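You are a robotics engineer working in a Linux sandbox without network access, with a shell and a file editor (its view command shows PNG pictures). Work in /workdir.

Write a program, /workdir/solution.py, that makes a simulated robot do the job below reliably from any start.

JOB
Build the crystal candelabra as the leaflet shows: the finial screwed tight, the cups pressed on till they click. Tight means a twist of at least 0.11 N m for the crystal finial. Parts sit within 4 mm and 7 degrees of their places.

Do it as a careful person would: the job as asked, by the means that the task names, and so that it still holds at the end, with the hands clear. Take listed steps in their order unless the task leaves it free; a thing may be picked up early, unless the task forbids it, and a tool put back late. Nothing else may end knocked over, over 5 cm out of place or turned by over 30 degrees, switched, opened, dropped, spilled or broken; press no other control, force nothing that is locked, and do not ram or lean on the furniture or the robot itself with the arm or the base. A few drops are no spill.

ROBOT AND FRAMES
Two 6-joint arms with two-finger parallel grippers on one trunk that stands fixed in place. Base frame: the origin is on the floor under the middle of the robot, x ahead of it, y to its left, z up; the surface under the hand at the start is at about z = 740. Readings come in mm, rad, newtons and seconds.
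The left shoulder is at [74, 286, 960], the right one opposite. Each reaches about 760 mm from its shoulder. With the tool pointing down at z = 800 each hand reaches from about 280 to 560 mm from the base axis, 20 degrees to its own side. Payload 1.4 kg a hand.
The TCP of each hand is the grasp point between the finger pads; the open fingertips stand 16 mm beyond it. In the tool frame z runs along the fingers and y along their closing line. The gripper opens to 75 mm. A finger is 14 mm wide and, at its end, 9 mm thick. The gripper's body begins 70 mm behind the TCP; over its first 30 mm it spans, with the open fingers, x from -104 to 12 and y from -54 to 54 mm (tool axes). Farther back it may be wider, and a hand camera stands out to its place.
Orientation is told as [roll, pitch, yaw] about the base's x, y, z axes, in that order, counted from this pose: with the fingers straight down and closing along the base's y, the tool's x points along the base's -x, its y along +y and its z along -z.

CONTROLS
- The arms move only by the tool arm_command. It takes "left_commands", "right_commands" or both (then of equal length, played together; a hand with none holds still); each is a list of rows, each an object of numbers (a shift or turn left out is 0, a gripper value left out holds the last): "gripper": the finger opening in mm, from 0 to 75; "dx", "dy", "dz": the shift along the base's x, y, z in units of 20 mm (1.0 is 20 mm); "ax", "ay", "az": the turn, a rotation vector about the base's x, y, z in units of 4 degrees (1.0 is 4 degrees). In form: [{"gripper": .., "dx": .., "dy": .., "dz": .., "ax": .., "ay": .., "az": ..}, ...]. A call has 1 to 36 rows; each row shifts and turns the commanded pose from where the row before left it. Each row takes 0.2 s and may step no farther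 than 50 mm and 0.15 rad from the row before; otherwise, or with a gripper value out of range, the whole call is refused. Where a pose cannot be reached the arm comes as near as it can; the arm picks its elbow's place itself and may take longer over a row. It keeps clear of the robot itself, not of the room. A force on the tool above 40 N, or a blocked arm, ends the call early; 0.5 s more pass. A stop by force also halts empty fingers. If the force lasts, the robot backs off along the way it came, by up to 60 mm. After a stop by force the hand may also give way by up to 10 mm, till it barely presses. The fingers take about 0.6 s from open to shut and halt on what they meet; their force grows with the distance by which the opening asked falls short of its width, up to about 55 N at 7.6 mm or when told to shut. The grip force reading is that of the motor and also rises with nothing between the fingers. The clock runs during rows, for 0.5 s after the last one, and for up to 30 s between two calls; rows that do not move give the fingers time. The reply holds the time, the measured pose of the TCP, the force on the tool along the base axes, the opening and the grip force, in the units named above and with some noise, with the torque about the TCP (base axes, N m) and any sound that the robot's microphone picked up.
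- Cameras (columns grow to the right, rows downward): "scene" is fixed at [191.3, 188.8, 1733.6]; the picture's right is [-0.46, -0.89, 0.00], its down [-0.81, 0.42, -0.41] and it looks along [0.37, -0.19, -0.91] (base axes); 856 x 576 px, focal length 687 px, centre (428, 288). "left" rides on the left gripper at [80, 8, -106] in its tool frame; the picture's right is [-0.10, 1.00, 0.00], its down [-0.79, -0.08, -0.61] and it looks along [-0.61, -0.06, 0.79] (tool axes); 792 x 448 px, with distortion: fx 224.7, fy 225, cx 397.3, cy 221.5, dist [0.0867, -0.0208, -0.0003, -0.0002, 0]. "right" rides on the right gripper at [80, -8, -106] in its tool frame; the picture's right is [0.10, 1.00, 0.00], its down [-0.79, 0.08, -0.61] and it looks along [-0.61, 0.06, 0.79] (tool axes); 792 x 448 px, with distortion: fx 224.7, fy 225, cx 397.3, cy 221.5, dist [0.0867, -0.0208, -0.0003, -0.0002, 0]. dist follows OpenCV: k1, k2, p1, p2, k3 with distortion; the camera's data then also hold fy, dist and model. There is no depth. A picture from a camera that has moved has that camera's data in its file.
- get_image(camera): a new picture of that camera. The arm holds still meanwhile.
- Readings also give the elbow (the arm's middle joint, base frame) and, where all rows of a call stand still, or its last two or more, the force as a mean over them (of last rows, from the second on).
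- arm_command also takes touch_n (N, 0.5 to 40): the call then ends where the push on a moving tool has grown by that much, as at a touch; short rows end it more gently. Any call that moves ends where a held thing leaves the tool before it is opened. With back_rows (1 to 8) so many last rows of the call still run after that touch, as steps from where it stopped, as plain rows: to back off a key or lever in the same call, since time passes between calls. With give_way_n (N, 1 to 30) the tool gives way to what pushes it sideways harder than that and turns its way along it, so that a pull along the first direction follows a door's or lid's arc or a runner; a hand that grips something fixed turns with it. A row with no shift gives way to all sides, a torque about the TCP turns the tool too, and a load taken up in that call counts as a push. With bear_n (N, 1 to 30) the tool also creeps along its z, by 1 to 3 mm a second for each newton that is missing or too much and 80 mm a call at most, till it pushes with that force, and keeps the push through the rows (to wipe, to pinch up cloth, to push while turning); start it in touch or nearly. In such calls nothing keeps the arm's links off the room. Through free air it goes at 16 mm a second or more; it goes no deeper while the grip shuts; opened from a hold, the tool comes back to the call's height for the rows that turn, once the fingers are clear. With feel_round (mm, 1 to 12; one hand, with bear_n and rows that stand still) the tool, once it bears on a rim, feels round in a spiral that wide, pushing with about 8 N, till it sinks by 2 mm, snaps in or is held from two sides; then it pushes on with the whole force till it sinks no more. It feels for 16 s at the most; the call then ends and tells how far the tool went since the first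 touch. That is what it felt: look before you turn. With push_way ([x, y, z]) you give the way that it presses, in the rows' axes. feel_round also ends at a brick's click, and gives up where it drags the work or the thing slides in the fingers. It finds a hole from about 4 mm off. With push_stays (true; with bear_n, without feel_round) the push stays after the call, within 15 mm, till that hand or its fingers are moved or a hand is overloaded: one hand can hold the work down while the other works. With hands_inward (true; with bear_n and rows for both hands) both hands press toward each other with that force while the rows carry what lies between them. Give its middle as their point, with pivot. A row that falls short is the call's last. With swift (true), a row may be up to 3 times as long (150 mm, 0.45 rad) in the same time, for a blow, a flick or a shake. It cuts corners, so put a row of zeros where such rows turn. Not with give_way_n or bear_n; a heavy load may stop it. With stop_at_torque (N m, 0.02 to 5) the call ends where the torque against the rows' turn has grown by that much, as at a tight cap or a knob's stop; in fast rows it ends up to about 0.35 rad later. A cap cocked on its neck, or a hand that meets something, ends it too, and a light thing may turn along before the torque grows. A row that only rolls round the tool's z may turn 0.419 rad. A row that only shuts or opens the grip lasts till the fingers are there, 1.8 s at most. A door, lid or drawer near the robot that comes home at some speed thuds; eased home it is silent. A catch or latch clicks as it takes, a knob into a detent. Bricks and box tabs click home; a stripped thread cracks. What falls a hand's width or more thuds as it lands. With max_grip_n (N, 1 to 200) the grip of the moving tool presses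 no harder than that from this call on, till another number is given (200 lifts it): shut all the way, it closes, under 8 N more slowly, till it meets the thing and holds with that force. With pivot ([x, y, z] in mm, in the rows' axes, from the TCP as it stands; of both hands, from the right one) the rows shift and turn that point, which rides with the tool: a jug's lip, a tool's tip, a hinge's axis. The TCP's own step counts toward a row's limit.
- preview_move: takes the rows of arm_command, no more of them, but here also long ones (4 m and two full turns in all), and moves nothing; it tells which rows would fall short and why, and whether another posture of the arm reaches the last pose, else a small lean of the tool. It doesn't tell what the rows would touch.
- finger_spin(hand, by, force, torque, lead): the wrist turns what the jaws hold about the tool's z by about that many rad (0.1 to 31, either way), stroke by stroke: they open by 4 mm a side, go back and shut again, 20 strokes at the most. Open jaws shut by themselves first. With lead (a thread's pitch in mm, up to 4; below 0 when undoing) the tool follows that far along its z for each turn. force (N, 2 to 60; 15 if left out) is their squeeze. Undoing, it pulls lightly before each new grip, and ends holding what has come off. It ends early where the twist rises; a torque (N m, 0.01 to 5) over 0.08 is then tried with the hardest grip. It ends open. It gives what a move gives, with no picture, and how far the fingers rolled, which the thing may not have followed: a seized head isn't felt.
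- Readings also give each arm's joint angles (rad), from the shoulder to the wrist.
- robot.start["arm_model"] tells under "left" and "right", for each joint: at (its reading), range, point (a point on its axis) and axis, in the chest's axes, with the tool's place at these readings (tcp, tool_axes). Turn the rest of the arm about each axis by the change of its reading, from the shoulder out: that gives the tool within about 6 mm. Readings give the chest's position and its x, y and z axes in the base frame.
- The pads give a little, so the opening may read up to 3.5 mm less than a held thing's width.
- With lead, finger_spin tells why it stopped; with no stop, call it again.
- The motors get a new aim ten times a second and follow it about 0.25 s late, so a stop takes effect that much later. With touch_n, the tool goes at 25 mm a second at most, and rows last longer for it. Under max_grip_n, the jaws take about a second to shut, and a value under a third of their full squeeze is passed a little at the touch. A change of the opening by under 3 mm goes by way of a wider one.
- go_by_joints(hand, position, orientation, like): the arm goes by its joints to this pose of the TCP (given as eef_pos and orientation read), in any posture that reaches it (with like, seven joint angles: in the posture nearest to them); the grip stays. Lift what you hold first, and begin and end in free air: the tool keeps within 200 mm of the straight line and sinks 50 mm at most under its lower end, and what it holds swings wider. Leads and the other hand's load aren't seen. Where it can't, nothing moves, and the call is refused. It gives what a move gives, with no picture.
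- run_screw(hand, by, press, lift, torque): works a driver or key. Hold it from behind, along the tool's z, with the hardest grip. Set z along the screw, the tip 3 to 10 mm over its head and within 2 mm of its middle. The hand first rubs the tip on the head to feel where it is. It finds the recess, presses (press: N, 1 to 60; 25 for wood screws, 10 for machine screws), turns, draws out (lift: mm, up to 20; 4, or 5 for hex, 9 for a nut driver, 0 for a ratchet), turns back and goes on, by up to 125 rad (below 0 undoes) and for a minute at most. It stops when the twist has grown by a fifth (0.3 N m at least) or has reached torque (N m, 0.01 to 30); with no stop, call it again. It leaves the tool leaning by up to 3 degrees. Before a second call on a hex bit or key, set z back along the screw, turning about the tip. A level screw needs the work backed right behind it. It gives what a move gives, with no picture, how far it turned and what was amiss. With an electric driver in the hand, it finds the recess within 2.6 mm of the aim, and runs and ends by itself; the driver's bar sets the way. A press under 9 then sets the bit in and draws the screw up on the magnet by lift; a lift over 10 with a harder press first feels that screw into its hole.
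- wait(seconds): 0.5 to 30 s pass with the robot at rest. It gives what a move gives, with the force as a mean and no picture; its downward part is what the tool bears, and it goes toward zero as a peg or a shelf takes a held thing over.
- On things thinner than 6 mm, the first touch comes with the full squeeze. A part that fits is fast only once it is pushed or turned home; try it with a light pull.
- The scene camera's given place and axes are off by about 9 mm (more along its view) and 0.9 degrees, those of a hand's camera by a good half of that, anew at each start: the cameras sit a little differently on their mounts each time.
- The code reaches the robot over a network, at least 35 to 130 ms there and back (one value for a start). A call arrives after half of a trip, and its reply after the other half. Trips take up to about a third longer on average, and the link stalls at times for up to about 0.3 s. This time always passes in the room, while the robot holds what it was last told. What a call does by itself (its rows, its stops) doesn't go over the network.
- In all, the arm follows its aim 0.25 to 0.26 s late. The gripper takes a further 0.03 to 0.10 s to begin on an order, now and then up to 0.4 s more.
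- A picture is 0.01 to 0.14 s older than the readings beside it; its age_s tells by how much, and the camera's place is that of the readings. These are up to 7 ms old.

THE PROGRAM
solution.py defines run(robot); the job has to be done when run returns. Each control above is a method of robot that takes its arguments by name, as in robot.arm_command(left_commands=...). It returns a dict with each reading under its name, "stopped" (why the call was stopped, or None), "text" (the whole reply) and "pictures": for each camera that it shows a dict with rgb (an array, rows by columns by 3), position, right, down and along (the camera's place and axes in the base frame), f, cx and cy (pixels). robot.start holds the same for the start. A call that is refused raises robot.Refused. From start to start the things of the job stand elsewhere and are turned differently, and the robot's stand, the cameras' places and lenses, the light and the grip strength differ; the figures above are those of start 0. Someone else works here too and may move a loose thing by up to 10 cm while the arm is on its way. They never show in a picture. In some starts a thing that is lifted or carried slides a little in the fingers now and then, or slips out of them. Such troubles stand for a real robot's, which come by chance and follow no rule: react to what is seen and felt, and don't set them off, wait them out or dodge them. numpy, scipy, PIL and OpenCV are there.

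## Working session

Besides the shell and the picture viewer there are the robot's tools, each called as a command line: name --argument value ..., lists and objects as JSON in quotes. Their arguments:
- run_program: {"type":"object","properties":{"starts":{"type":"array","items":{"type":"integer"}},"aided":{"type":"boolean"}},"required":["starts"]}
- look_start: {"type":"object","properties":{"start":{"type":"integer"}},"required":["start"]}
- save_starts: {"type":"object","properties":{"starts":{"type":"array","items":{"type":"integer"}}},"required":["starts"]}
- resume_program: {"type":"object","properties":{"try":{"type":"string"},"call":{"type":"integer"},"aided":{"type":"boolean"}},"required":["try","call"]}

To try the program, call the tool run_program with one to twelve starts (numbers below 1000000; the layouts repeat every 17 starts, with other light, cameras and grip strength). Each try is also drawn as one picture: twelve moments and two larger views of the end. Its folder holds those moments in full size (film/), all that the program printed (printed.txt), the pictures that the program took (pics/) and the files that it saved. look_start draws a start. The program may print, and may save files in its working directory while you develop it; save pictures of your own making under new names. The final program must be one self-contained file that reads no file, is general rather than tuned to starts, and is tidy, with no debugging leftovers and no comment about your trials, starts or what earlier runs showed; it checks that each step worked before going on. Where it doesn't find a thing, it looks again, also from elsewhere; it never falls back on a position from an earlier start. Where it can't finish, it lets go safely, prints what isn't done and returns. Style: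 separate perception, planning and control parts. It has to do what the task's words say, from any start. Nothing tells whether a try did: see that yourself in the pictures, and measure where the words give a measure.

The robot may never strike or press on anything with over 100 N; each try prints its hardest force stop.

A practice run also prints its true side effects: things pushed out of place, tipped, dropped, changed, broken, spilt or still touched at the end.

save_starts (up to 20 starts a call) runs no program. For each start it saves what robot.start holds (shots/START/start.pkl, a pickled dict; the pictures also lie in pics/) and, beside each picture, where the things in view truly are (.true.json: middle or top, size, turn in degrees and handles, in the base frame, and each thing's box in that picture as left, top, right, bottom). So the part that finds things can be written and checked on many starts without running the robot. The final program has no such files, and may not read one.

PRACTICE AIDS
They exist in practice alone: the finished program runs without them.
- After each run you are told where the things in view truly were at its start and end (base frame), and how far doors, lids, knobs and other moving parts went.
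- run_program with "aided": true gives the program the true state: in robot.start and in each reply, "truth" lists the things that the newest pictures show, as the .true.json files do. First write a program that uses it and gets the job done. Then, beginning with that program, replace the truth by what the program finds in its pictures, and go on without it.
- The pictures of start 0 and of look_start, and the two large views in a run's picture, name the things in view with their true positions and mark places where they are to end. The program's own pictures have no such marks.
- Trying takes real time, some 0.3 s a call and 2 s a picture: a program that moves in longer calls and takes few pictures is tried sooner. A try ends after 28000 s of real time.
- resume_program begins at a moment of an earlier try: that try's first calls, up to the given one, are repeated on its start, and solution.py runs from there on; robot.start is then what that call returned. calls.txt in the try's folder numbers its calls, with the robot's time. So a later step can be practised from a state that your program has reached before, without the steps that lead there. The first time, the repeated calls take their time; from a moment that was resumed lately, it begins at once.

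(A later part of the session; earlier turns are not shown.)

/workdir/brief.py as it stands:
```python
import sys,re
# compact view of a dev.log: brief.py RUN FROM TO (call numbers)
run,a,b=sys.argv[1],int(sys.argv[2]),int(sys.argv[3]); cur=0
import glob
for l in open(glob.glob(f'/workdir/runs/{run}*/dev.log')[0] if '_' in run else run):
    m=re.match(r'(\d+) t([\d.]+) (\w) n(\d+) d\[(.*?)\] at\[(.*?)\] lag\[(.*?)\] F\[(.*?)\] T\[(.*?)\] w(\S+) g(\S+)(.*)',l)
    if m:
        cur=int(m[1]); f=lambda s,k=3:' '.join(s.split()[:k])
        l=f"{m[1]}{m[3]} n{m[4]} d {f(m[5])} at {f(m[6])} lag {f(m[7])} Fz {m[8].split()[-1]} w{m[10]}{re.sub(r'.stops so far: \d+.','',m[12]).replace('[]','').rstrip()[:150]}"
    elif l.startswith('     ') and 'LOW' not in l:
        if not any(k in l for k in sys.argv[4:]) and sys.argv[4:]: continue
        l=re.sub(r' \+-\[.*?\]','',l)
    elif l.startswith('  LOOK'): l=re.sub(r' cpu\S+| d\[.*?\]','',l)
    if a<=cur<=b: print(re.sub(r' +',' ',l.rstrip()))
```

```bash
cd /workdir && for d in runs/039_*; do echo "== $d"; cat $d/printed.txt | grep -v '^ ' | cut -c1-130 | head -32; done
```

```text
== runs/039_start410
staging trouble the left hand has no clear way
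set down candle cup held at 36
falls {'candle cup': [0.23125432120933165], 'rhinestone spacer': [0.2541033274658886]}
LET FALL rhinestone spacer [388.2 211.  944.2]
A step did not work: the held thing left the tool (practice).
LET FALL candle cup [382.8  51.1 937.4]
A step did not work: the held thing left the tool (practice).
The candelabra is built.
checkpoint end call 797 t 1426.7 real 4500
== runs/039_start411
STAGED candle cup [423.3 -48.5] lying
falls {'crystal finial': [0.7511093391262111], 'candle cup': [0.80719321258308]}
CROWN SET ASKEW by -17
LET FALL crystal finial [464.8 -24.2 989.6]
A step did not work: the held thing left the tool (practice).
set down crystal finial held at 130
A step did not work: the crystal finial has been moved.
A step did not work: the right hand does not get to its place.
LET FALL candle cup [544.8 -24.6 977.1]
A step did not work: the held thing left the tool (practice).
A step did not work: the candle cup is not seen where it was.
NIP candle cup [437. -41.] lean 70 r [25. 55.] roll 15 skew -1
set down candle cup held at -15
NIP candle cup [635. 174.] lean 90 l [-21.  45.] roll 0 skew 86
A step did not work: the right hand finds no place to watch from.
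NIP candle cup [635. 174.] lean 90 l [-101.   20.] roll 15 skew 6
A step did not work: the candle cup has been moved.
A step did not work: the candle cup is not seen where it was.
NIP candle cup [635. 170.] lean 90 l [79. -0.] roll -15 skew -8
A step did not work: the candle cup is not seen where it was.
A step did not work: the candle cup has been moved.
NIP candle cup [638. 176.] lean 70 l [19. 50.] roll -15 skew -4
A step did not work: the candle cup is not seen where it was.
NIP candle cup [642. 197.] lean 70 l [-102.   -0.] roll 15 skew -5
A step did not work: the candle cup is not seen where it was.
A step did not work: the candle cup is not seen where it was.
NIP candle cup [635. 167.] lean 90 l [-21.  35.] roll 15 skew 75
A step did not work: the candle cup is not seen where it was.
Stopping: too many steps did not work.
Not done: candle cup, white taper candle, white taper candle, white taper candle, white taper candle
checkpoint end call 946 t 2308.1 real 6106
== runs/039_start412
STAGED crystal finial [406.8  18.9] lying
falls {'candle cup': [None, None, 0.27411086703263754], 'pink barrel bead': [0.6321916763329352]}
LET FALL pink barrel bead [ 447.6   31.8 1003.7]
A step did not work: the held thing left the tool (practice).
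set down crystal finial held at -31
LET FALL candle cup [ 446.7 -180.5  905.3]
A step did not work: the held thing left the tool (practice).
The candelabra is built.
checkpoint end call 797 t 1536.7 real 4513
== runs/039_start413
staging trouble the left hand has no clear way
set down white taper candle held at 60
Traceback (most recent call last):
app.Trouble: the left hand has no clear way

During handling of the above exception, another exception occurred:

Traceback (most recent call last):
app.Trouble: the left hand has no clear way

During handling of the above exception, another exception occurred:

Traceback (most recent call last):
app.Trouble: there is no room to set the white taper candle down

checkpoint end call 17 t 62.7 real 269
== runs/039_start414
STAGED candle cup [402.6  -4. ] lying
falls {'crystal ball bead': [0.8740770586940618], 'candle cup': [None, 0.1952247009615327]}
LET FALL crystal ball bead [490.5  -1.6 965.2]
A step did not work: the held thing left the tool (practice).
A step did not work: no hand can take the crystal ball bead.
NIP crystal ball bead [636. -52.] lean 49 r [-8. 35.] roll 0 skew -21
A step did not work: the crystal ball bead is not seen where it was.
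A step did not work: the crystal ball bead is not seen where it was.
A step did not work: the fingers closed to 0.1 mm on the crystal ball bead.
A step did not work: the crystal ball bead is not seen where it was.
A step did not work: the crystal ball bead is not seen where it was.
A step did not work: the crystal ball bead is not seen where it was.
A step did not work: the crystal ball bead is not seen where it was.
Stopping: too many steps did not work.
Not done: crystal ball bead, rhinestone spacer, pink barrel bead, crown, crystal finial, pink crystal drop, pink crystal drop, pin
checkpoint end call 368 t 1320.8 real 2948
== runs/039_start415
STAGED pink crystal drop [398.3  -8.7] lying
falls {'pink crystal drop': [None, 0.24250983573496063], 'pink barrel bead': [0.3377949260741264]}
LET FALL pink barrel bead [420.5  79.6 948.3]
A step did not work: the held thing left the tool (practice).
LET FALL pink crystal drop [ 499.2 -166.5  981. ]
A step did not work: the held thing left the tool (practice).
Stopping: no pink crystal drop is found.
Not done: pink crystal drop, candle cup, candle cup, candle cup, candle cup, white taper candle, white taper candle, white taper c
checkpoint end call 622 t 1482.7 real 4309
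== runs/039_start416
STAGED candle cup [413.    6.1] lying
falls {'pink crystal drop': [None, None, 0.1711115417064704]}
CROWN SET ASKEW by -31
LET FALL pink crystal drop [ 453.1 -175.3  972.1]
A step did not work: the held thing left the tool (practice).
NIP pink crystal drop [ 480. -208.] lean 84 r [120.   0.] roll -15 skew 4
A step did not work: the pink crystal drop is not seen where it was.
NIP pink crystal drop [ 488. -202.] lean 84 r [-30.  55.] roll 0 skew 15
set down pink crystal drop held at -29
A step did not work: the fingers closed to 0.0 mm on the pink crystal drop.
set down pink crystal drop held at 131
set down pink crystal drop held at 130
follow rack [ 536.  -233.3  748.2] True [ 609.6 -239.8  748.2]
follow rack [ 609.6 -239.8  748.2] True [ 536.6 -242.5  748.2]
NIP candle cup [424.  17.] lean 70 l [-131.  -25.] roll 15 skew -5
set down candle cup held at 42
The candelabra is built.
checkpoint end call 890 t 1841.8 real 5327
== runs/039_start417
STAGED pink crystal drop [406.    6.1] lying
falls {'candle cup': [0.7266775513495151], 'rhinestone spacer': [0.34241121786535844]}
LET FALL rhinestone spacer [371.6 100.8 960.2]
A step did not work: the held thing left the tool (practice).
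CROWN SET ASKEW by 27
follow crystal finial [ 382.4 -244.1  748.3] True [ 392.4 -217.4  748.3]
A step did not work: the crystal finial has been moved.
follow crystal finial [ 406.3 -215.6  748.3] True [ 408.9 -176.7  748.3]
A step did not work: the crystal finial has been moved.
NIP pink crystal drop [436.  27.] lean 84 l [27. 55.] roll 0 skew -4
set down pink crystal drop held at -29
follow foot [493.3 -17.3 748.3] True [500.9 -29.8 748.3]
A step did not work: the fingers closed to 0.3 mm on the pink crystal drop.
follow foot [495.1 -25.2 748.3] True [495.4 -17.  748.3]
LET FALL candle cup [546.4 -34.4 982.5]
A step did not work: the held thing left the tool (practice).
A step did not work: the candle cup is not seen where it was.
A step did not work: the candle cup is not seen where it was.
A step did not work: no hand can take the candle cup.
NIP candle cup [642.   0.] lean 90 l [-89.  55.] roll 15 skew -2
A step did not work: the candle cup has been moved.
A step did not work: no hand can take the candle cup.
NIP candle cup [642.  -0.] lean 90 l [-38.  50.] roll -15 skew -51
A step did not work: the left hand has no clear way.
NIP candle cup [642.  -0.] lean 90 l [-89.  55.] roll 15 skew -3
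A step did not work: the candle cup has been moved.
NIP candle cup [654.  -1.] lean 90 l [-77.  55.] roll 15 skew -7
A step did not work: the candle cup has been moved.
A step did not work: no hand can take the candle cup.
A step did not work: no hand can take the candle cup.
A step did not work: no hand can take the candle cup.
Stopping: too many steps did not work.
== runs/039_start418
STAGED candle cup [415.9 -75.4] lying
falls {'pink crystal drop': [None, None, 0.5298264448713133], 'white taper candle': [None, None, 0.5942696720631055]}
CROWN SET ASKEW by 21
LET FALL pink crystal drop [ 330.8  -75.  1038.7]
A step did not work: the held thing left the tool (practice).
A step did not work: the left hand stopped: left hand out of reach, approached as far as the arm can: row 9 (row 9: the arm would 
A step did not work: the place for the right hand is not free.
A step did not work: the place for the right hand is not free.
LET FALL white taper candle [ 478.7 -115.3 1082.3]
A step did not work: the held thing left the tool (practice).
NIP white taper candle [ 494. -142.] lean 0 r [70. 55.] roll 0 skew 0
set down white taper candle held at 55
A step did not work: the right hand does not get to its place.
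A step did not work: the right hand does not get to its place.
A step did not work: the right hand does not get to its place.
follow foot [493.1 -32.5 747.6] True [500.7 -47.9 747.6]
follow foot [501.1 -47.9 747.6] True [490.2 -50.4 747.6]
A step did not work: the right hand does not get to its place.
set down white taper candle held at 89
A step did not work: no hand can take the white taper candle.
A step did not work: the right hand stopped: right hand out of reach, approached as far as the arm can: row 1 (row 1: the arm can'
The candelabra is built.
checkpoint end call 983 t 2060.5 real 5878
== runs/039_start419
STAGED candle cup [415.7  31.1] lying
falls {'crystal ball bead': [0.3642198802519098], 'crystal finial': [0.16149880371997619]}
LET FALL crystal ball bead [421.  128.5 929.8]
A step did not work: the held thing left the tool (practice).
A step did not work: the crystal ball bead does not enter.
A step did not work: the crystal ball bead does not enter.
A step did not work: the crystal ball bead does not enter.
set down crystal ball bead held at 33
A step did not work: the crystal ball bead has been moved.
A step did not work: the crystal ball bead has been moved.
CROWN SET ASKEW by 35
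LET FALL crystal finial [ 396.4 -165.8  875.9]
A step did not work: the held thing left the tool (practice).
NIP candle cup [428.  42.] lean 70 l [-47.  55.] roll -15 skew -79
set down candle cup held at -8
The candelabra is built.
checkpoint end call 945 t 1761.9 real 5159
```

```bash
cd /workdir && for d in runs/0{26,29,32,33,34,36,37,38,39}_*; do n=$(grep -c 'left the tool' $d/printed.txt); m=$(grep 'left the tool' $d/printed.txt | grep -vc practice); [ "$m" != 0 ] && echo "$d $m: $(grep -A3 'left the tool' $d/printed.txt | grep -v practice| cut -c1-140 | tr '\n' '|')"; done; echo; for d in runs/0{34,36}_*; do echo "== $d: $(grep -v checkpoint $d/printed.txt | cut -c1-90 | tr '\n' '|' | cut -c1-600)"; done
```

```text
runs/032_start113 1: A step did not work: the left hand stopped: stopped in row 10 (left hand): the held thing left the tool; the commanded pose is now the measu|A step did not work: the crystal ball bead has been moved.|A step did not work: the left hand stopped: left hand out of reach, approached as far as the arm can: row 5 (row 5: the arm would meet the o|The candelabra is built.|
runs/038_start404 1: A step did not work: the left hand stopped: stopped in row 1 (left hand): the held thing left the tool; the commanded pose is now the measur|NIP pink crystal drop [392.  79.] lean 84 l [-48.  55.] roll 0 skew -38|A step did not work: the pink crystal drop is not seen where it was.|follow candle cup [420.3  28.7 748.9] True [439.9  44.2 748.9]|
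runs/038_start406 2: A step did not work: the left hand stopped: stopped in row 7 (left hand): the held thing left the tool; the commanded pose is now the measur|A step did not work: the right hand stopped: stopped in row 4 (left hand): the held thing left the tool; the commanded pose is now the measu|NIP crystal finial [ 512. -111.] lean 0 r [-7. 55.] roll 30 skew 30|set down crystal finial held at 54|A step did not work: the right hand does not get to its place.|

== runs/034_start200: Traceback (most recent call last):|  File "/workdir/devhook.py", line 113, in main|    try: g['go'](Spy(robot))|         ~~~~~~~^^^^^^^^^^^^|  File "<string>", line 3, in go|  File "/workdir/app.py", line 2387, in run|    builder.build()|    ~~~~~~~~~~~~~^^|  File "/workdir/app.py", line 2215, in build|    self.complete(self.seat)|    ~~~~~~~~~~~~~^^^^^^^^^^^|  File "/workdir/devhook.py", line 123, in g|    r=f(self,*a,**k)|  File "/workdir/app.py", line 2245, in complete|    finish(self.worker, part, seat)|    ~~~~~~^^^^^^^^^^^^^^^^^^^^^^^^^|  File "/workdir/app.py", line 2337, in tighten|   
== runs/034_start201: Traceback (most recent call last):|  File "/workdir/devhook.py", line 113, in main|    try: g['go'](Spy(robot))|         ~~~~~~~^^^^^^^^^^^^|  File "<string>", line 3, in go|  File "/workdir/app.py", line 2387, in run|    builder.build()|    ~~~~~~~~~~~~~^^|  File "/workdir/app.py", line 2215, in build|    self.complete(self.seat)|    ~~~~~~~~~~~~~^^^^^^^^^^^|  File "/workdir/devhook.py", line 123, in g|    r=f(self,*a,**k)|  File "/workdir/app.py", line 2245, in complete|    finish(self.worker, part, seat)|    ~~~~~~^^^^^^^^^^^^^^^^^^^^^^^^^|  File "/workdir/app.py", line 2337, in tighten|   
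== runs/034_start202: follow crystal finial [ 378.9 -240.5  749.1] True [ 378.1 -307.2  749.1]|A step did not work: the crystal finial has been moved.|Traceback (most recent call last):|  File "/workdir/devhook.py", line 113, in main|    try: g['go'](Spy(robot))|         ~~~~~~~^^^^^^^^^^^^|  File "<string>", line 3, in go|  File "/workdir/app.py", line 2387, in run|    builder.build()|    ~~~~~~~~~~~~~^^|  File "/workdir/app.py", line 2215, in build|    self.complete(self.seat)|    ~~~~~~~~~~~~~^^^^^^^^^^^|  File "/workdir/devhook.py", line 123, in g|    r=f(self,*a,**k)|  File "/workdir/app.py", line 2245, in com
== runs/034_start203: follow pink barrel bead [388.2 135.8 744.3] True [392.2  75.3 744.3]|Traceback (most recent call last):|  File "/workdir/devhook.py", line 113, in main|    try: g['go'](Spy(robot))|         ~~~~~~~^^^^^^^^^^^^|  File "<string>", line 3, in go|  File "/workdir/app.py", line 2387, in run|    builder.build()|    ~~~~~~~~~~~~~^^|  File "/workdir/app.py", line 2215, in build|    self.complete(self.seat)|    ~~~~~~~~~~~~~^^^^^^^^^^^|  File "/workdir/devhook.py", line 123, in g|    r=f(self,*a,**k)|  File "/workdir/app.py", line 2245, in complete|    finish(self.worker, part, seat)|    ~~~~~~^^^^^^^^
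== runs/034_start204: Traceback (most recent call last):|  File "/workdir/devhook.py", line 113, in main|    try: g['go'](Spy(robot))|         ~~~~~~~^^^^^^^^^^^^|  File "<string>", line 3, in go|  File "/workdir/app.py", line 2387, in run|    builder.build()|    ~~~~~~~~~~~~~^^|  File "/workdir/app.py", line 2215, in build|    self.complete(self.seat)|    ~~~~~~~~~~~~~^^^^^^^^^^^|  File "/workdir/devhook.py", line 123, in g|    r=f(self,*a,**k)|  File "/workdir/app.py", line 2245, in complete|    finish(self.worker, part, seat)|    ~~~~~~^^^^^^^^^^^^^^^^^^^^^^^^^|  File "/workdir/app.py", line 2337, in tighten|   
== runs/034_start205: Traceback (most recent call last):|  File "/workdir/devhook.py", line 113, in main|    try: g['go'](Spy(robot))|         ~~~~~~~^^^^^^^^^^^^|  File "<string>", line 3, in go|  File "/workdir/app.py", line 2387, in run|    builder.build()|    ~~~~~~~~~~~~~^^|  File "/workdir/app.py", line 2215, in build|    self.complete(self.seat)|    ~~~~~~~~~~~~~^^^^^^^^^^^|  File "/workdir/devhook.py", line 123, in g|    r=f(self,*a,**k)|  File "/workdir/app.py", line 2245, in complete|    finish(self.worker, part, seat)|    ~~~~~~^^^^^^^^^^^^^^^^^^^^^^^^^|  File "/workdir/app.py", line 2337, in tighten|   
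== runs/034_start206: follow rack [ 511.1 -234.9  740.7] True [ 533.6 -241.2  740.7]|follow candle cup [ 427.  -157.2  740.7] True [ 453.  -265.1  740.7]|follow candle cup [ 428.7 -317.6  740.7] True [ 454.7 -210.2  740.7]|follow candle cup [ 426.3 -212.7  740.7] True [ 455.9 -154.4  740.7]|follow candle cup [ 454.7 -210.2  740.7] True [ 416.4 -320.1  740.7]|follow crystal ball bead [397.8 295.5 740.7] True [330.5 303.8 732.7]|follow rhinestone spacer [396.3 220.5 740.7] True [336.4 226.  732.7]|follow crystal ball bead [330.8 304.3 732.7] True [397.4 296.4 740.7]|follow rhinestone spacer [337.  226.  732.7] True [
== runs/034_start207: Traceback (most recent call last):|  File "/workdir/devhook.py", line 113, in main|    try: g['go'](Spy(robot))|         ~~~~~~~^^^^^^^^^^^^|  File "<string>", line 3, in go|  File "/workdir/app.py", line 2387, in run|    builder.build()|    ~~~~~~~~~~~~~^^|  File "/workdir/app.py", line 2215, in build|    self.complete(self.seat)|    ~~~~~~~~~~~~~^^^^^^^^^^^|  File "/workdir/devhook.py", line 123, in g|    r=f(self,*a,**k)|  File "/workdir/app.py", line 2245, in complete|    finish(self.worker, part, seat)|    ~~~~~~^^^^^^^^^^^^^^^^^^^^^^^^^|  File "/workdir/app.py", line 2337, in tighten|   
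== runs/034_start208: follow crown [538.4 245.6 746.8] True [527.6 202.5 746.8]|follow crown [527.6 202.5 746.8] True [516.4 161.8 746.8]|Traceback (most recent call last):|  File "/workdir/devhook.py", line 113, in main|    try: g['go'](Spy(robot))|         ~~~~~~~^^^^^^^^^^^^|  File "<string>", line 3, in go|  File "/workdir/app.py", line 2387, in run|    builder.build()|    ~~~~~~~~~~~~~^^|  File "/workdir/app.py", line 2215, in build|    self.complete(self.seat)|    ~~~~~~~~~~~~~^^^^^^^^^^^|  File "/workdir/devhook.py", line 123, in g|    r=f(self,*a,**k)|  File "/workdir/app.py", line 2245, in complete|    fin
== runs/034_start209: follow crown [535.4 225.9 748.8] True [516.9 202.3 748.8]|Traceback (most recent call last):|  File "/workdir/devhook.py", line 113, in main|    try: g['go'](Spy(robot))|         ~~~~~~~^^^^^^^^^^^^|  File "<string>", line 3, in go|  File "/workdir/app.py", line 2387, in run|    builder.build()|    ~~~~~~~~~~~~~^^|  File "/workdir/app.py", line 2215, in build|    self.complete(self.seat)|    ~~~~~~~~~~~~~^^^^^^^^^^^|  File "/workdir/devhook.py", line 123, in g|    r=f(self,*a,**k)|  File "/workdir/app.py", line 2245, in complete|    finish(self.worker, part, seat)|    ~~~~~~^^^^^^^^^^^^^^^^^^^
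== runs/034_start210: A step did not work: the fingers closed to 0.0 mm on the finial.|A step did not work: the right hand does not get to its place.|A step did not work: the fingers closed to 0.7 mm on the crystal finial.|follow foot [496.   -9.9 749.1] True [472.7   0.7 749.1]|Traceback (most recent call last):|  File "/workdir/devhook.py", line 113, in main|    try: g['go'](Spy(robot))|         ~~~~~~~^^^^^^^^^^^^|  File "<string>", line 3, in go|  File "/workdir/app.py", line 2387, in run|    builder.build()|    ~~~~~~~~~~~~~^^|  File "/workdir/app.py", line 2215, in build|    self.complete(self.seat)|    ~~~~~
== runs/034_start211: Traceback (most recent call last):|  File "/workdir/devhook.py", line 113, in main|    try: g['go'](Spy(robot))|         ~~~~~~~^^^^^^^^^^^^|  File "<string>", line 3, in go|  File "/workdir/app.py", line 2387, in run|    builder.build()|    ~~~~~~~~~~~~~^^|  File "/workdir/app.py", line 2215, in build|    self.complete(self.seat)|    ~~~~~~~~~~~~~^^^^^^^^^^^|  File "/workdir/devhook.py", line 123, in g|    r=f(self,*a,**k)|  File "/workdir/app.py", line 2245, in complete|    finish(self.worker, part, seat)|    ~~~~~~^^^^^^^^^^^^^^^^^^^^^^^^^|  File "/workdir/app.py", line 2337, in tighten|   
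== runs/036_start200: follow candle cup [ 452.  -214.2  745.5] True [ 425.  -220.1  745.5]|A step did not work: the candle cup has been moved.|follow candle cup [ 435.4 -230.5  745.5] True [ 387.2 -234.8  745.5]|A step did not work: the candle cup has been moved.|The candelabra is built.|
== runs/036_start201: The candelabra is built.|
== runs/036_start202: The candelabra is built.|
== runs/036_start203: The candelabra is built.|
== runs/036_start204: The candelabra is built.|
== runs/036_start205: The candelabra is built.|
== runs/036_start206: The candelabra is built.|
== runs/036_start207: The candelabra is built.|
== runs/036_start208: A step did not work: the fingers closed to 22.9 mm on the finial.|A step did not work: the right hand stopped: right hand out of reach, approached as far as|A step did not work: the right hand stopped: right hand out of reach, approached as far as|A step did not work: the right hand stopped: right hand out of reach, approached as far as|A step did not work: the right hand stopped: right hand out of reach, approached as far as|A step did not work: the pink crystal drop is not seen where it was.|The candelabra is built.|
== runs/036_start209: The candelabra is built.|
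== runs/036_start210: The candelabra is built.|
== runs/036_start211: The candelabra is built.|
```

```bash
cd /workdir && grep -n '^##' runs/039_start418/dev.log | sed -n '1,200p' | grep -v 'enter\|twist' | cut -c1-200 | tail -52
```

```text
805:## drop r t35 c457 912s in4
808:## pick pink crystal drop [ 352.5 -104.1  750.6] lean 84 right [115.5 -33.8]
849:## drop r t55 c487 972s in7
851:## pick candle cup [ 444.1 -226.2  747.6] lean 0 right [59.5 34.8]
892:## cup r t35 c516 1017s in4
894:## pick candle cup [ 442.7 -281.3  747.6] lean 0 right [-56.2  35. ]
939:## cup r t36 c548 1071s in11
941:## pick candle cup [ 441.3 -336.3  747.6] lean 0 right [-4.4 30.8]
984:## cup r t30 c578 1119s in5
987:## pick candle cup [429.1 -65.2 757.8] lean 70 left [-143.4  -34.8]
1006:## A step did not work: the left hand stopped: left hand out of reach, approached as far as the arm can: row 9 (row 9: the arm would meet the other arm; short by 9.0 mm and 0.087 rad).
1042:## cup l t33 c620 1191s in8
1044:## A step did not work: the place for the right hand is not free.
1047:## A step did not work: the place for the right hand is not free.
1051:## pick white taper candle [ 600.6 -175.2  755.6] lean 1 right [14.2 60.7]
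1098:## candle r t61 c656 1254s in13
1100:## pick white taper candle [ 599.4 -230.3  755.8] lean 1 right [-27.6  45.5]
1144:## candle r t45 c685 1302s in7
1146:## pick white taper candle [ 597.9 -285.2  755.7] lean 1 right [-33.5  50.3]
1160:## LET FALL white taper candle [ 478.7 -115.3 1082.3]
1161:## A step did not work: the held thing left the tool (practice).
1179:## stock [] [('candle', [494.0, -142.0, 748.0], 0)]
1181:## pick white taper candle [ 597.5 -340.7  755.8] lean 1 right [ 8.7 50.3]
1221:## candle r t49 c737 1418s in9
1222:## NIP white taper candle [ 494. -142.] lean 0 r [70. 55.] roll 0 skew 0
1224:## pick white taper candle [ 493.6 -141.7  747.6] lean 0 right [70.9 54.7]
1234:## set down white taper candle held at 55
1264:## stock ['white taper candle'] [('candle', [650.0, -27.0, 750.0], 90)]
1278:## stock [] [('candle', [356.0, -273.0, 758.0], 90)]
1280:## pick white taper candle [ 355.9 -273.4  758.2] lean 90 right [-74.1 -35.2]
1292:## A step did not work: the right hand does not get to its place.
1297:## pick white taper candle [ 355.3 -272.   758.2] lean 90 right [-74.5   0.2]
1326:## A step did not work: the right hand does not get to its place.
1345:## A step did not work: the right hand does not get to its place.
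1361:## follow foot [493.1 -32.5 747.6] True [500.7 -47.9 747.6]
1368:## stock ['crown'] []
1386:## follow foot [501.1 -47.9 747.6] True [490.2 -50.4 747.6]
1394:## stock ['crown'] []
1407:## stock [] [('crown', [489.0, -51.0, 871.0], 0)]
1423:## A step did not work: the right hand does not get to its place.
1426:## set down white taper candle held at 89
1455:## stock ['white taper candle'] []
1473:## stock [] [('candle', [572.0, -79.0, 910.0], 1)]
1474:## A step did not work: no hand can take the white taper candle.
1489:## stock [] [('candle', [315.0, -321.0, 758.0], 90)]
1491:## pick white taper candle [ 315.1 -321.5  758.2] lean 90 right [-3.4  0.8]
1533:## A step did not work: the right hand stopped: right hand out of reach, approached as far as the arm can: row 1 (row 1: the arm can't take that pose from this posture; short by 0.0 mm and 0.07 r
1553:## stock [] []
1585:## candle r t91 c969 2022s in7
1602:## stock [] []
1605:## The candelabra is built.
1606:## checkpoint end call 983 t 2060.5 real 5878
```

```bash
cd /workdir && sed -n '1221,1345p' runs/039_start418/dev.log > /tmp/x.log; python3 brief.py /tmp/x.log 0 2000 2>/dev/null | cut -c1-190 || true; cp /tmp/x.log /tmp/xlog; python3 brief.py /tmp/xlog 0 2000 | cut -c1-170 | head -0
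```

```text
## candle r t49 c737 1418s in9
## NIP white taper candle [ 494. -142.] lean 0 r [70. 55.] roll 0 skew 0
738r n13 d 33.6 -70.3 -133.2 at 473.3 -183.4 874.4 lag -2.2 0.1 -0.9 Fz -0.3 w44.7
## pick white taper candle [ 493.6 -141.7 747.6] lean 0 right [70.9 54.7]
739l n7 d -113.7 -101.4 -128.3 at 286.6 -43.3 900.3 lag 0.8 2. 5.4 Fz 0.2 w74.8
 LOOK 158 l q0.71/587 r q0.71/828
 white taper candle 0.79/45 0.73/87 moved[-0.1 0.6 0. 0. 0. 0. ] at[ 493.5 -141.1 747.6] lean0.0 err[0.4 0.7 0. ] true[494.0, -135.0, 803.0] tilt0 yaw-41.0
742r n7 d 17.8 46.2 -24. at 489.8 -139.5 848.7 lag -3.5 -2.3 -2.6 Fz 1.8 w44.7
743r n2 d 0.6 0.6 -2.9 at 490. -139.1 848.2 lag -3.9 -2.4 -0.2 Fz 2.2 w44.7
744r n2 d 0.4 0.2 -2.4 at 490.2 -138.8 847.8 lag -4.1 -2.3 1.8 Fz 1.3 w44.7
745r n2 d 0.2 -0.1 -2.1 at 490. -137.8 847.3 lag -4.5 -1.2 3.4 Fz 2.8 w45.1
746r n1 d 0. 0. 0. at 490.6 -137.8 845.6 lag -3.9 -1.2 1.7 Fz 2.1 w20.3 {'max_grip_n': 40.0}
747r n7 d -19.3 -36.6 26.7 at 473.8 -171.8 863. lag -1.5 1.5 -7.6 Fz -1.6 w20.3
## set down white taper candle held at 55
748r n36 d -96.5 -183.1 -43.4 at 378.1 -354.1 822.4 lag 0.1 7.7 -2.4 Fz -1.6 w20.3
749r n2 d -0.8 -5.4 -2.4 at 378.1 -360.6 820.1 lag 0.1 1.2 -4.7 Fz 0.5 w20.3
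 LOOK 159 r q0.73/429
 foot 0.00/0 moved[0. 0. 0. 0. 0. 0.] at[487.2 -30. 747.6] lean0.1 [([491.0, -25.0, 838.0], -91.0, 0)]
 white taper candle 0.84/94 moved[ 1.1 0. -2.6 0. -0.8 0. ] at[ 356.6 -272. 808. ] lean84.8 err[ 2.4 -1. 0.4] true[373.0, -319.0, 813.0] tilt85 yaw-166.0
 crown 0.00/0 moved[ 0. 0. -0. 0. 0. 0.] at[487.6 -30.2 872.1] lean0.0 err[-0.5 -0.5 0.3] true[492.0, -25.0, 894.0] tilt0 yaw-89.0
751r n10 d 0.4 2.1 -57.6 at 378. -358.2 768.6 lag -0.3 1.5 1.4 Fz 1.8 w20.3
752r n1 d 0. 0. 0. at 379. -358.6 767.2 lag 0.7 1.1 0. Fz 0.0 w32.7
753r n6 d 7. -24.6 47. at 383.8 -378.6 806.9 lag -1.6 5.7 -7.3 Fz -1.3 w32.7
754l n11 d 38.1 328.5 54.4 at 324.8 283.5 951.3 lag 0.9 0.4 2. Fz -0.7 w20.1
follow foot [487.2 -30. 747.6] False [487.2 -30. 747.6]
 LOOK 160 l q0.58/551
 LOW foot@487,-30:0.25/46 candle@572,-36:0.13/16
756l n6 d 110. -106.1 -30.4 at 433. 178.9 921.8 lag -0.9 1.9 2.9 Fz -0.7 w20.1
follow foot [487.2 -30. 747.6] True [489.1 -31.9 747.6]
 LOOK 161 l q0.57/490
 LOW drop@450,16:0.23/31
758l n11 d -111.8 -50.6 -8.5 at 324.3 127.5 912.9 lag 2.3 1.1 2.5 Fz 0.2 w20.1
 LOOK 162 l q0.73/304
 LOW drop@450,16:0.40/29
760r n12 d -70.6 64.1 137.8 at 313.7 -319. 947. lag -1.1 1.1 -5. Fz 0.7 w19.9
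 LOOK 163 r q0.56/688
 LOW drop@445,-72:0.30/30 candle@574,-38:0.18/17
762r n6 d 114.4 102.3 -32.4 at 427.5 -216.1 915.1 lag -1.7 1.7 -4.6 Fz -1.6 w19.9
 LOOK 164 r q0.55/762
 LOW drop@445,-72:0.33/46 cup@574,-38:0.33/41 candle@574,-38:0.18/25
764r n14 d -112.2 57.7 -8. at 316.4 -160.3 907.6 lag -0.6 -0.1 -4.1 Fz -0.1 w19.9
 LOOK 165 r q0.63/446
follow rack [ 523.2 -256.5 747.6] False [ 523.2 -256.5 747.6]
## stock ['white taper candle'] [('candle', [650.0, -27.0, 750.0], 90)]
766l n8 d 63.7 83.7 53.6 at 386.1 210.1 966.7 lag 0.4 0.1 2.7 Fz -0.7 w20.1
 LOOK 166 l q0.57/814
 LOW cup@574,-37:0.28/24 candle@485,-116:0.27/32
768l n6 d -24.5 -123.5 0.2 at 360.2 87.8 965.4 lag -1. 1.3 1.2 Fz -1.8 w20.1
 LOOK 167 l q0.63/704
 LOW cup@483,-117:0.32/37
770r n8 d 59. -88.7 53.4 at 373.3 -246.1 959.9 lag -2.6 2.8 -5.2 Fz -1.9 w19.9
 LOOK 168 r q0.58/889
 LOW drop@445,-71:0.32/33 cup@404,-25:0.29/59
772r n6 d -19.1 126. -0.6 at 354.8 -120.6 959.9 lag -2. 2.3 -4.6 Fz -0.2 w19.9
 LOOK 169 r q0.61/699
 LOW crown@489,-32:0.30/79 cup@496,54:0.27/34 cup@404,-25:0.37/75
follow rack [ 522.9 -256.3 747.6] True [ 523. -256.4 747.6]
## stock [] [('candle', [356.0, -273.0, 758.0], 90)]
774r n18 d 11. -206.8 -150.6 at 365.9 -326.8 810.6 lag -1.9 2.9 -3.3 Fz 1.0 w41.0
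## pick white taper candle [ 355.9 -273.4 758.2] lean 90 right [-74.1 -35.2]
 LOOK 170 r q0.72/380
 white taper candle 0.84/89 moved[-0.6 1.4 0. -0. -0. -0.3] at[ 355.3 -272. 758.2] lean90.0 err[-1.6 -0.4 -0.4] true[371.0, -319.0, 759.0] tilt90 yaw-164.0
776r n7 d -2.5 1.9 -53.3 at 366.6 -326.8 764.9 lag 1.3 1. 4.3 Fz 3.9 w41.0
777r n2 d 2.8 -2.6 -2.5 at 366.9 -327.3 764.9 lag -1.2 3.1 6.8 Fz 4.7 w41.0
778r n2 d 0. -1. -3. at 367.1 -327.8 764.3 lag -1. 3.6 9.2 Fz 7.0 w41.0
779r n2 d -0.3 -0.5 -3. at 367.5 -327.8 764.2 lag -0.3 4.1 12.1 Fz 5.8 w41.0
780r n2 d -0.7 -0.2 -3. at 367.8 -327.6 764.2 lag 0.7 4.5 15.1 Fz 8.0 w41.0
781r n2 d -1.1 0.2 -3. at 368.1 -327.4 763.7 lag 2.2 4.5 17.6 Fz 10.5 w41.0
782r n2 d -1.5 0.2 -3. at 368.1 -328. 763.4 lag 3.6 3.7 20.3 Fz 11.7 w41.0
783r n2 d -1.7 -0. -3. at 368.3 -328.5 763.4 lag 5.5 3.3 23.3 Fz 11.3 w41.0
784r n2 d -2. 0.5 -3. at 368.4 -328.9 763.3 lag 7.6 2.4 26.2 Fz 12.3 w40.8
## A step did not work: the right hand does not get to its place.
785l n0 d 0. 0. 0. at 360.3 86.7 966.1 lag -0.9 0.2 1.9 Fz -0.2 w20.1 {'seconds': 0.5}
785r n0 d 0. 0. 0. at 368.3 -328.9 763.4 lag 7.5 2.4 26.3 Fz 12.5 w40.8 {'seconds': 0.5}
786r n7 d 15. -28.4 64.9 at 374. -356.3 794.2 lag -1.8 3.4 -7.8 Fz -0.9 w41.2
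787r n8 d -2.9 33. 18.3 at 371.9 -325.6 815. lag -1. 1.1 -5.2 Fz -0.4 w41.2
## pick white taper candle [ 355.3 -272. 758.2] lean 90 right [-74.5 0.2]
 LOOK 171 r q0.62/361
 white taper candle 0.79/96 moved[ 0.8 -1.1 0. 0. 0. 0.1] at[ 356.1 -273.2 758.2] lean90.0 err[-0.8 -1.5 -0.4] true[371.0, -319.0, 759.0] tilt90 yaw-164.0
789r n7 d -2. -0.3 -54.7 at 371.6 -325.7 763.7 lag 0.6 1.2 -1.8 Fz 1.5 w41.2
790r n2 d 4.5 -3.6 0.5 at 371.5 -327.2 763.5 lag -3.9 3.4 -2.5 Fz 1.8 w41.3
791r n1 d 0. 0. 0. at 371.1 -327.4 763.4 lag -4.3 3.2 -2.6 Fz 0.9 w19.6 {'max_grip_n': 40.0}
792r n5 d -1.9 3.3 26.3 at 370.8 -326.7 785. lag -2.7 0.6 -7.3 Fz -2.0 w19.6
 LOOK 172 r q0.64/294
 foot 0.00/0 moved[0. 0. 0. 0. 0. 0.] at[491.3 -31. 747.6] lean0.1 [([491.0, -25.0, 838.0], -91.0, 0)]
 white taper candle 0.81/82 moved[-0.3 1.3 0.8 0.5 0.1 -0. ] at[ 353.2 -272.2 780.3] lean90.3 err[-1.2 -0.3 1.4] true[369.0, -319.0, 779.0] tilt90 yaw-164.0
 crown 0.00/0 moved[ 0. 0. -0. 0. 0. 0.] at[491.9 -31.4 872.1] lean0.0 err[-0.3 -0.7 0.3] true[492.0, -25.0, 894.0] tilt0 yaw-89.0
794l n6 d 23.4 -147.8 56.5 at 385.1 -61.9 1023.4 lag 0.5 -0.6 2.7 Fz -1.9 w75.0
795l n12 d -42.3 393.6 -12.3 at 341.2 332.6 1010.1 lag -1. 0.2 1.7 Fz -0.5 w75.0
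796r n36 d 114.5 207.4 318.3 at 484.8 -120.3 1103.8 lag -85.7 -86.3 91.1 Fz -1.7 w19.6
797r n17 d 82.4 85.9 -97.9 at 568.7 -30.8 1082.3 lag -1.8 3.2 69.6 Fz 11.1 w19.6
 LOOK 173 l q0.71/507 r q0.55/146
 LOW cup@488,-117:0.35/22
 foot 0.58/41 0.00/0 moved[ 0.2 -0.4 0. -0. 0.2 -0. ] at[491.4 -31.4 747.6] lean0.3 [([493.0, -25.0, 839.0], -91.0, 1)]
 white taper candle 0.00/0 0.76/81 moved[-0.1 2.8 2.5 0.3 -0.4 -0. ] at[ 588.6 -29.4 1021.4] lean14.6 err[ 1.2 -0.7 2. ] true[575.0, -25.0, 1074.0] tilt15 yaw-13.0
 crown 0.61/70 0.00/0 moved[ 0. 0.1 -0.1 0. 0.3 1.1] at[492.6 -31.7 872. ] lean0.5 err[ 0. -0.6 0.1] true[494.0, -25.0, 895.0] tilt1 yaw-89.0
800r n2 d 2.5 -2.9 -14.8 at 576.5 -31.2 1079. lag 3.6 5.8 81.1 Fz 10.7 w19.6
801r n4 d -20.3 -7.4 -0.5 at 560.5 -37.1 1080.2 lag 7.9 7.3 82.9 Fz 11.8 w19.6
802r n2 d -2.6 -1.3 -2.8 at 559.1 -37.8 1079.7 lag 9. 7.8 85.2 Fz 12.9 w19.6
803r n2 d -1.3 -0.8 -2.8 at 558.1 -38.6 1079.5 lag 9.3 7.8 87.8 Fz 13.6 w19.6
804r n2 d 0.3 0.1 -6. at 558.6 -38.7 1078.9 lag 9.5 7.6 93.2 Fz 12.8 w19.6
805r n2 d -0.8 0.1 -2.9 at 558.5 -38.8 1078.5 lag 10.2 7.4 95.7 Fz 14.4 w19.6
806r n2 d -1.6 1.3 -2.9 at 559.4 -38.5 1077.9 lag 12.7 6.4 98. Fz 14.6 w19.6
807r n2 d -2.6 0.8 -2. at 557.9 -38.1 1077.8 lag 13.8 6. 99.8 Fz 15.4 w19.6
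808r n2 d -1.4 0.6 -2.7 at 558.4 -38.2 1077. lag 15.6 5.2 101.7 Fz 15.2 w19.6
## A step did not work: the right hand does not get to its place.
809l n0 d 0. 0. 0. at 341.6 333.5 1010.8 lag -0.6 1.1 2.4 Fz -1.2 w75.0 {'seconds': 0.5}
809r n0 d 0. 0. 0. at 558.3 -38.1 1076.9 lag 15.5 5.3 101.6 Fz 14.7 w19.6 {'seconds': 0.5}
810l n11 d 72.2 -333.3 8.6 at 414.4 1.2 1019.9 lag -0. 2.1 2.9 Fz -2.1 w75.0
811r n10 d 30.9 8.1 32. at 572.6 -32.7 1078.9 lag -1. 2.6 71.7 Fz 9.3 w19.6
 LOOK 174 l q0.62/1051 r q0.41/164
 LOW drop@449,10:0.29/50
 foot 0.75/22 0.00/0 moved[ 1.6 -1. 0. -0.3 0.9 -0. ] at[493.1 -32.5 747.6] lean1.2 [([496.0, -25.0, 841.0], -90.0, 3)]
 white taper candle 0.73/25 0.76/80 moved[ 0.4 -0.9 -0.4 0. -0.3 0. ] at[ 589.8 -30.8 1018.3] lean14.6 err[-1.8 0.7 3.9] true[579.0, -27.0, 1071.0] tilt15 yaw-13.0
 crown 0.72/249 0.00/0 moved[0.3 0.4 0.4 0.2 0.5 4. ] at[496.5 -31.8 872.4] lean1.9 err[-0.6 -1. 0.6] true[499.0, -24.0, 897.0] tilt3 yaw-89.0
814r n2 d 7.7 8.5 -6.3 at 588. -27.3 1074.5 lag 6.6 -0.5 73.6 Fz 10.9 w19.6
815r n4 d -22.8 -4.7 -0.5 at 568.9 -30.1 1078.2 lag 10.4 1.4 77.7 Fz 12.8 w19.6
816r n2 d 0.1 -3.6 -2.9 at 567.1 -31.2 1078.2 lag 8.5 3.9 80.6 Fz 12.0 w19.6
817r n2 d 1.7 -1.6 -6.2 at 569.1 -32.5 1077.2 lag 8.8 4.2 85.7 Fz 12.2 w19.6
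818r n2 d -0.5 -0.7 -2.9 at 570.2 -32.8 1076.6 lag 10.4 4.6 88. Fz 13.1 w19.6
819r n2 d -1.7 -0.5 -1.8 at 569.3 -33.2 1076.2 lag 11.2 4.7 89.4 Fz 14.0 w19.6
820r n2 d -1.5 -0.2 -2.5 at 569.4 -33.3 1075.9 lag 12.8 4.8 91.7 Fz 12.8 w19.6
821r n2 d -2.6 1.3 -2.8 at 568. -33.1 1075.1 lag 14. 3.7 93.7 Fz 12.9 w19.6
822r n2 d -1.9 0.9 -2.8 at 567.7 -31.9 1074.8 lag 15.6 4. 96.2 Fz 13.4 w19.6
## A step did not work: the right hand does not get to its place.
```

```bash
cd /workdir && ls runs/039_start418/film; cat src/20_kit.py | sed -n '120,202p'; grep -n "797\|796" runs/039_start418/dev.log | cut -c1-400
```

```text
00_0s.png
01_69s.png
02_156s.png
03_221s.png
04_314s.png
05_488s.png
06_676s.png
07_1047s.png
08_1225s.png
09_1459s.png
10_1798s.png
11_2061s.png

    def frame(self, height=0.0):
        return self.bearer.world @ raised(self.local, height)

    def point(self, height=0.0):
        return self.frame(height)[:3, 3]

    def height_of(self, part):
        return unplace(self.frame(), part.position)[2]


def leaflet_seats(foot, crown):
    seats, height = [], COLLAR_HEIGHT
    for kind in BEADS + (CROWN, FINIAL):
        tilts = {CROWN: (35, 40, 30), FINIAL: (40, 35, 45)}.get(kind, (45, 40, 35, 30))
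        seats.append(Seat(kind, foot, upright(0, 0, height, 2 * DEG), ROD_HEIGHT - height, tilts))
        height += kind.height
    for quarter in range(4):
        pan = heading(quarter * np.pi / 2) * PAN_RADIUS + UP * PAN_HEIGHT
        ring = heading((quarter + 0.5) * np.pi / 2) * RING_RADIUS + UP * RING_HEIGHT
        socket = pan + UP * (CUP.height - SOCKET_DEPTH)
        seats += [Seat(DROP, crown, pose(ring - UP * DROP.sunk), DROP.sunk, (35, 40, 30, 45, 25)),
                  Seat(CUP, crown, pose(pan), PIN_HEIGHT - PAN_HEIGHT, (30, 35, 25, 40, 45)),
                  Seat(CANDLE, crown, pose(socket), SOCKET_DEPTH, (50, 55, 45, 60, 40))]
    return seats


def rack_holes(rack):
    return [Seat(kind, rack, pose((x, y, kind.shelf)), kind.sunk)
            for kind, x in ((DROP, 0.0), (CANDLE, 75.0)) for y in (-82.5, -27.5, 27.5, 82.5)]


FULL_OPENING = 75.0
FINGERTIPS = np.array([(7, 0, 16), (-8, 0, 14)])
WRIST_ROOM = Hull([(-44, 0, -160) + 66 * unit(way)
                   for way in itertools.product((-1, 0, 1), repeat=3) if any(way)])


class Gripper(Body):
    """A hand with its fingers and its camera. Its frame is the tool frame."""

    def __init__(self, side, world, camera_world):
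        super().__init__(side, [block((-104, 14), (-54, 54), (-100, -62), slack=None),
                                block((-80, -8), (-36, 36), (-290, -100), slack=None),
                                block((-8, 58), (-16, 16), (-130, -110), slack=None)], world)
        self.camera = Body('camera', [block((-22, 22), (-16, 16), (-32, 3), slack=None)],
                           camera_world, self)
        self.stated_mount = self.camera.local
        self.fingers = [Body('finger', self._finger(sign), parent=self) for sign in (1, -1)]
        rail = [(2.1, y if side == 'right' else -y, -71.2) for y in (2, 20)]
        self.rail = Body('rail', [Wire(rail, UP, 'dark')], world, self)
        self.open_to(FULL_OPENING)

    @staticmethod
    def _finger(sign):
        mirror = np.array([1, sign, 1])
        back = ((7, 7, 16), (-8, 7, 14), (7, 25, -50), (7, 25, -70), (-82, 25, -70))
        corners = [(x, y, z) for x, thickness, z in back for y in (0, thickness)]
        edges = (([(5.5, 3, 14.8), (5.8, 7.4, -11), (6.4, 22.2, -48.1)], (0, 1, 0)),
                 ([(-7, -0.1, 13.2), (-17.3, -0.1, 2), (-36.2, 1.1, -19.4)], (0, -1, 0)),
                 ([(5.6, 0.2, 15.8), (5.6, 2.6, 15.8)], (0, 0, 1)))
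        return [Hull(corners * mirror, slack=None)] + [
            Wire(points * mirror, outward * mirror, 'dark') for points, outward in edges]

    def open_to(self, width):
        for finger, sign in zip(self.fingers, (1, -1)):
            finger.local = pose((0, sign * width / 2, 0))

    @property
    def pieces(self):
        return [self, self.camera] + self.fingers

    def shells(self, width):
        """The hand's hulls, each with its pose in the tool frame. The camera's comes first."""
        return ([(self.camera.local, self.camera.solids[0])]
                + [(np.eye(4), hull) for hull in self.solids + [WRIST_ROOM]]
                + [(pose((0, sign * width / 2, 0)), finger.solids[0])
                   for finger, sign in zip(self.fingers, (1, -1))])

    def skin(self, width):
        return np.vstack([place(frame, hull.skin()) for frame, hull in self.shells(width)])


143:     pink barrel bead 0.82/69 moved[ 2.  -0.8  0.4  0.7 -0.1 -0. ] +-[0.6 0.4 0.2 0.6 0.7 0. ] at[392.1 129.9 772.9] lean1.2 err[ 1.1 -0.2 -0.7] true[392.0, 136.0, 796.0] tilt1 yaw-91.0
180:123 t265.8 l n7 d[  1.1  -2.  -49.2  -0.2  -0.5  -0.2] at[537.5 211.7 797.5] lag[ 2.4 -0.9  2.2  0.  -0.5  0.1] F[-2.6, 0.6, 0.4] T[-0.02, 0.02, -0.01] w45.5 g0.0   
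626:     pink crystal drop 0.67/28 moved[1.2 2.1 0.  0.  0.  0. ] +-[0.3 0.4 0.  0.  0.  0. ] at[ 526.9 -170.9  759.8] lean0.4 err[1.6 0.9 0.2] true[526.0, -167.0, 797.0] tilt0 yaw-91.0
671:     pink crystal drop 0.73/45 moved[-0.1 -0.1  0.   0.   0.   0. ] +-[0.3 0.2 0.  0.  0.  0. ] at[ 524.2 -228.3  759.7] lean0.4 err[0.1 1.3 0.1] true[525.0, -222.0, 797.0] tilt0 yaw-91.0
723:     pink crystal drop 0.75/43 moved[0.1 0.  0.  0.  0.  0. ] +-[0.3 0.2 0.  0.  0.  0. ] at[ 522.8 -282.9  759.8] lean0.3 err[0.9 0.2 0.2] true[523.0, -277.0, 797.0] tilt0 yaw-91.0
745:417 t796.0 l n11 d[-111.7  -51.7   -8.1    0.7   -0.7  -70.6] at[324.7 126.3 908.7] lag[ 2.7  0.  -1.6  0.  -0.1  1. ] F[2.0, -1.5, 0.2] T[0.02, 0.0, 0.04] w19.9 g0.1   
770:     pink crystal drop 0.75/41 moved[ 0.5  0.2 -0.   0.   0.   0. ] +-[0.3 0.2 0.  0.  0.  0. ] at[ 521.7 -337.9  759.8] lean0.2 err[0.8 0.2 0.2] true[522.0, -332.0, 797.0] tilt0 yaw-91.0
949:555 t1087.4 r n5 d[-1.  -0.2 23.9  0.4  0.3  0.8] at[ 438.7 -331.3  797.8] lag[-4.6  1.4 -6.9  0.3  0.8  0.6] F[0.5, 0.5, -1.2] T[-0.01, -0.03, -0.02] w28.1 g36.9   
1310:796 t1602.8 r n36 d[114.5 207.4 318.3   5.1 -82.1  82.2] at[ 484.8 -120.3 1103.8] lag[-85.7 -86.3  91.1  -2.6  35.3 -35.4] F[-2.8, -1.3, -1.7] T[-0.01, 0.01, -0.01] w19.6 g35.4   
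1311:797 t1606.8 r n17 d[ 82.4  85.9 -97.9   2.2 -34.7  35.4] at[ 568.7  -30.8 1082.3] lag[ -1.8   3.2  69.6   2.4 -13.8   1. ] F[-1.0, -0.5, 11.1] T[0.09, 0.05, 0.09] w19.6 g36.3   
1441:879 t1797.5 l n8 d[153.4 130.9  36.7   1.7   0.8 -20.2] at[493.6 147.9 983.3] lag[ 1.3  2.2  4.8  0.2 -0.5  0.7] F[-5.8, 0.9, -2.3] T[0.02, -0.03, 0.02] w19.8 g0.0   
```

View /workdir/runs/039_start418/looks/174.jpg

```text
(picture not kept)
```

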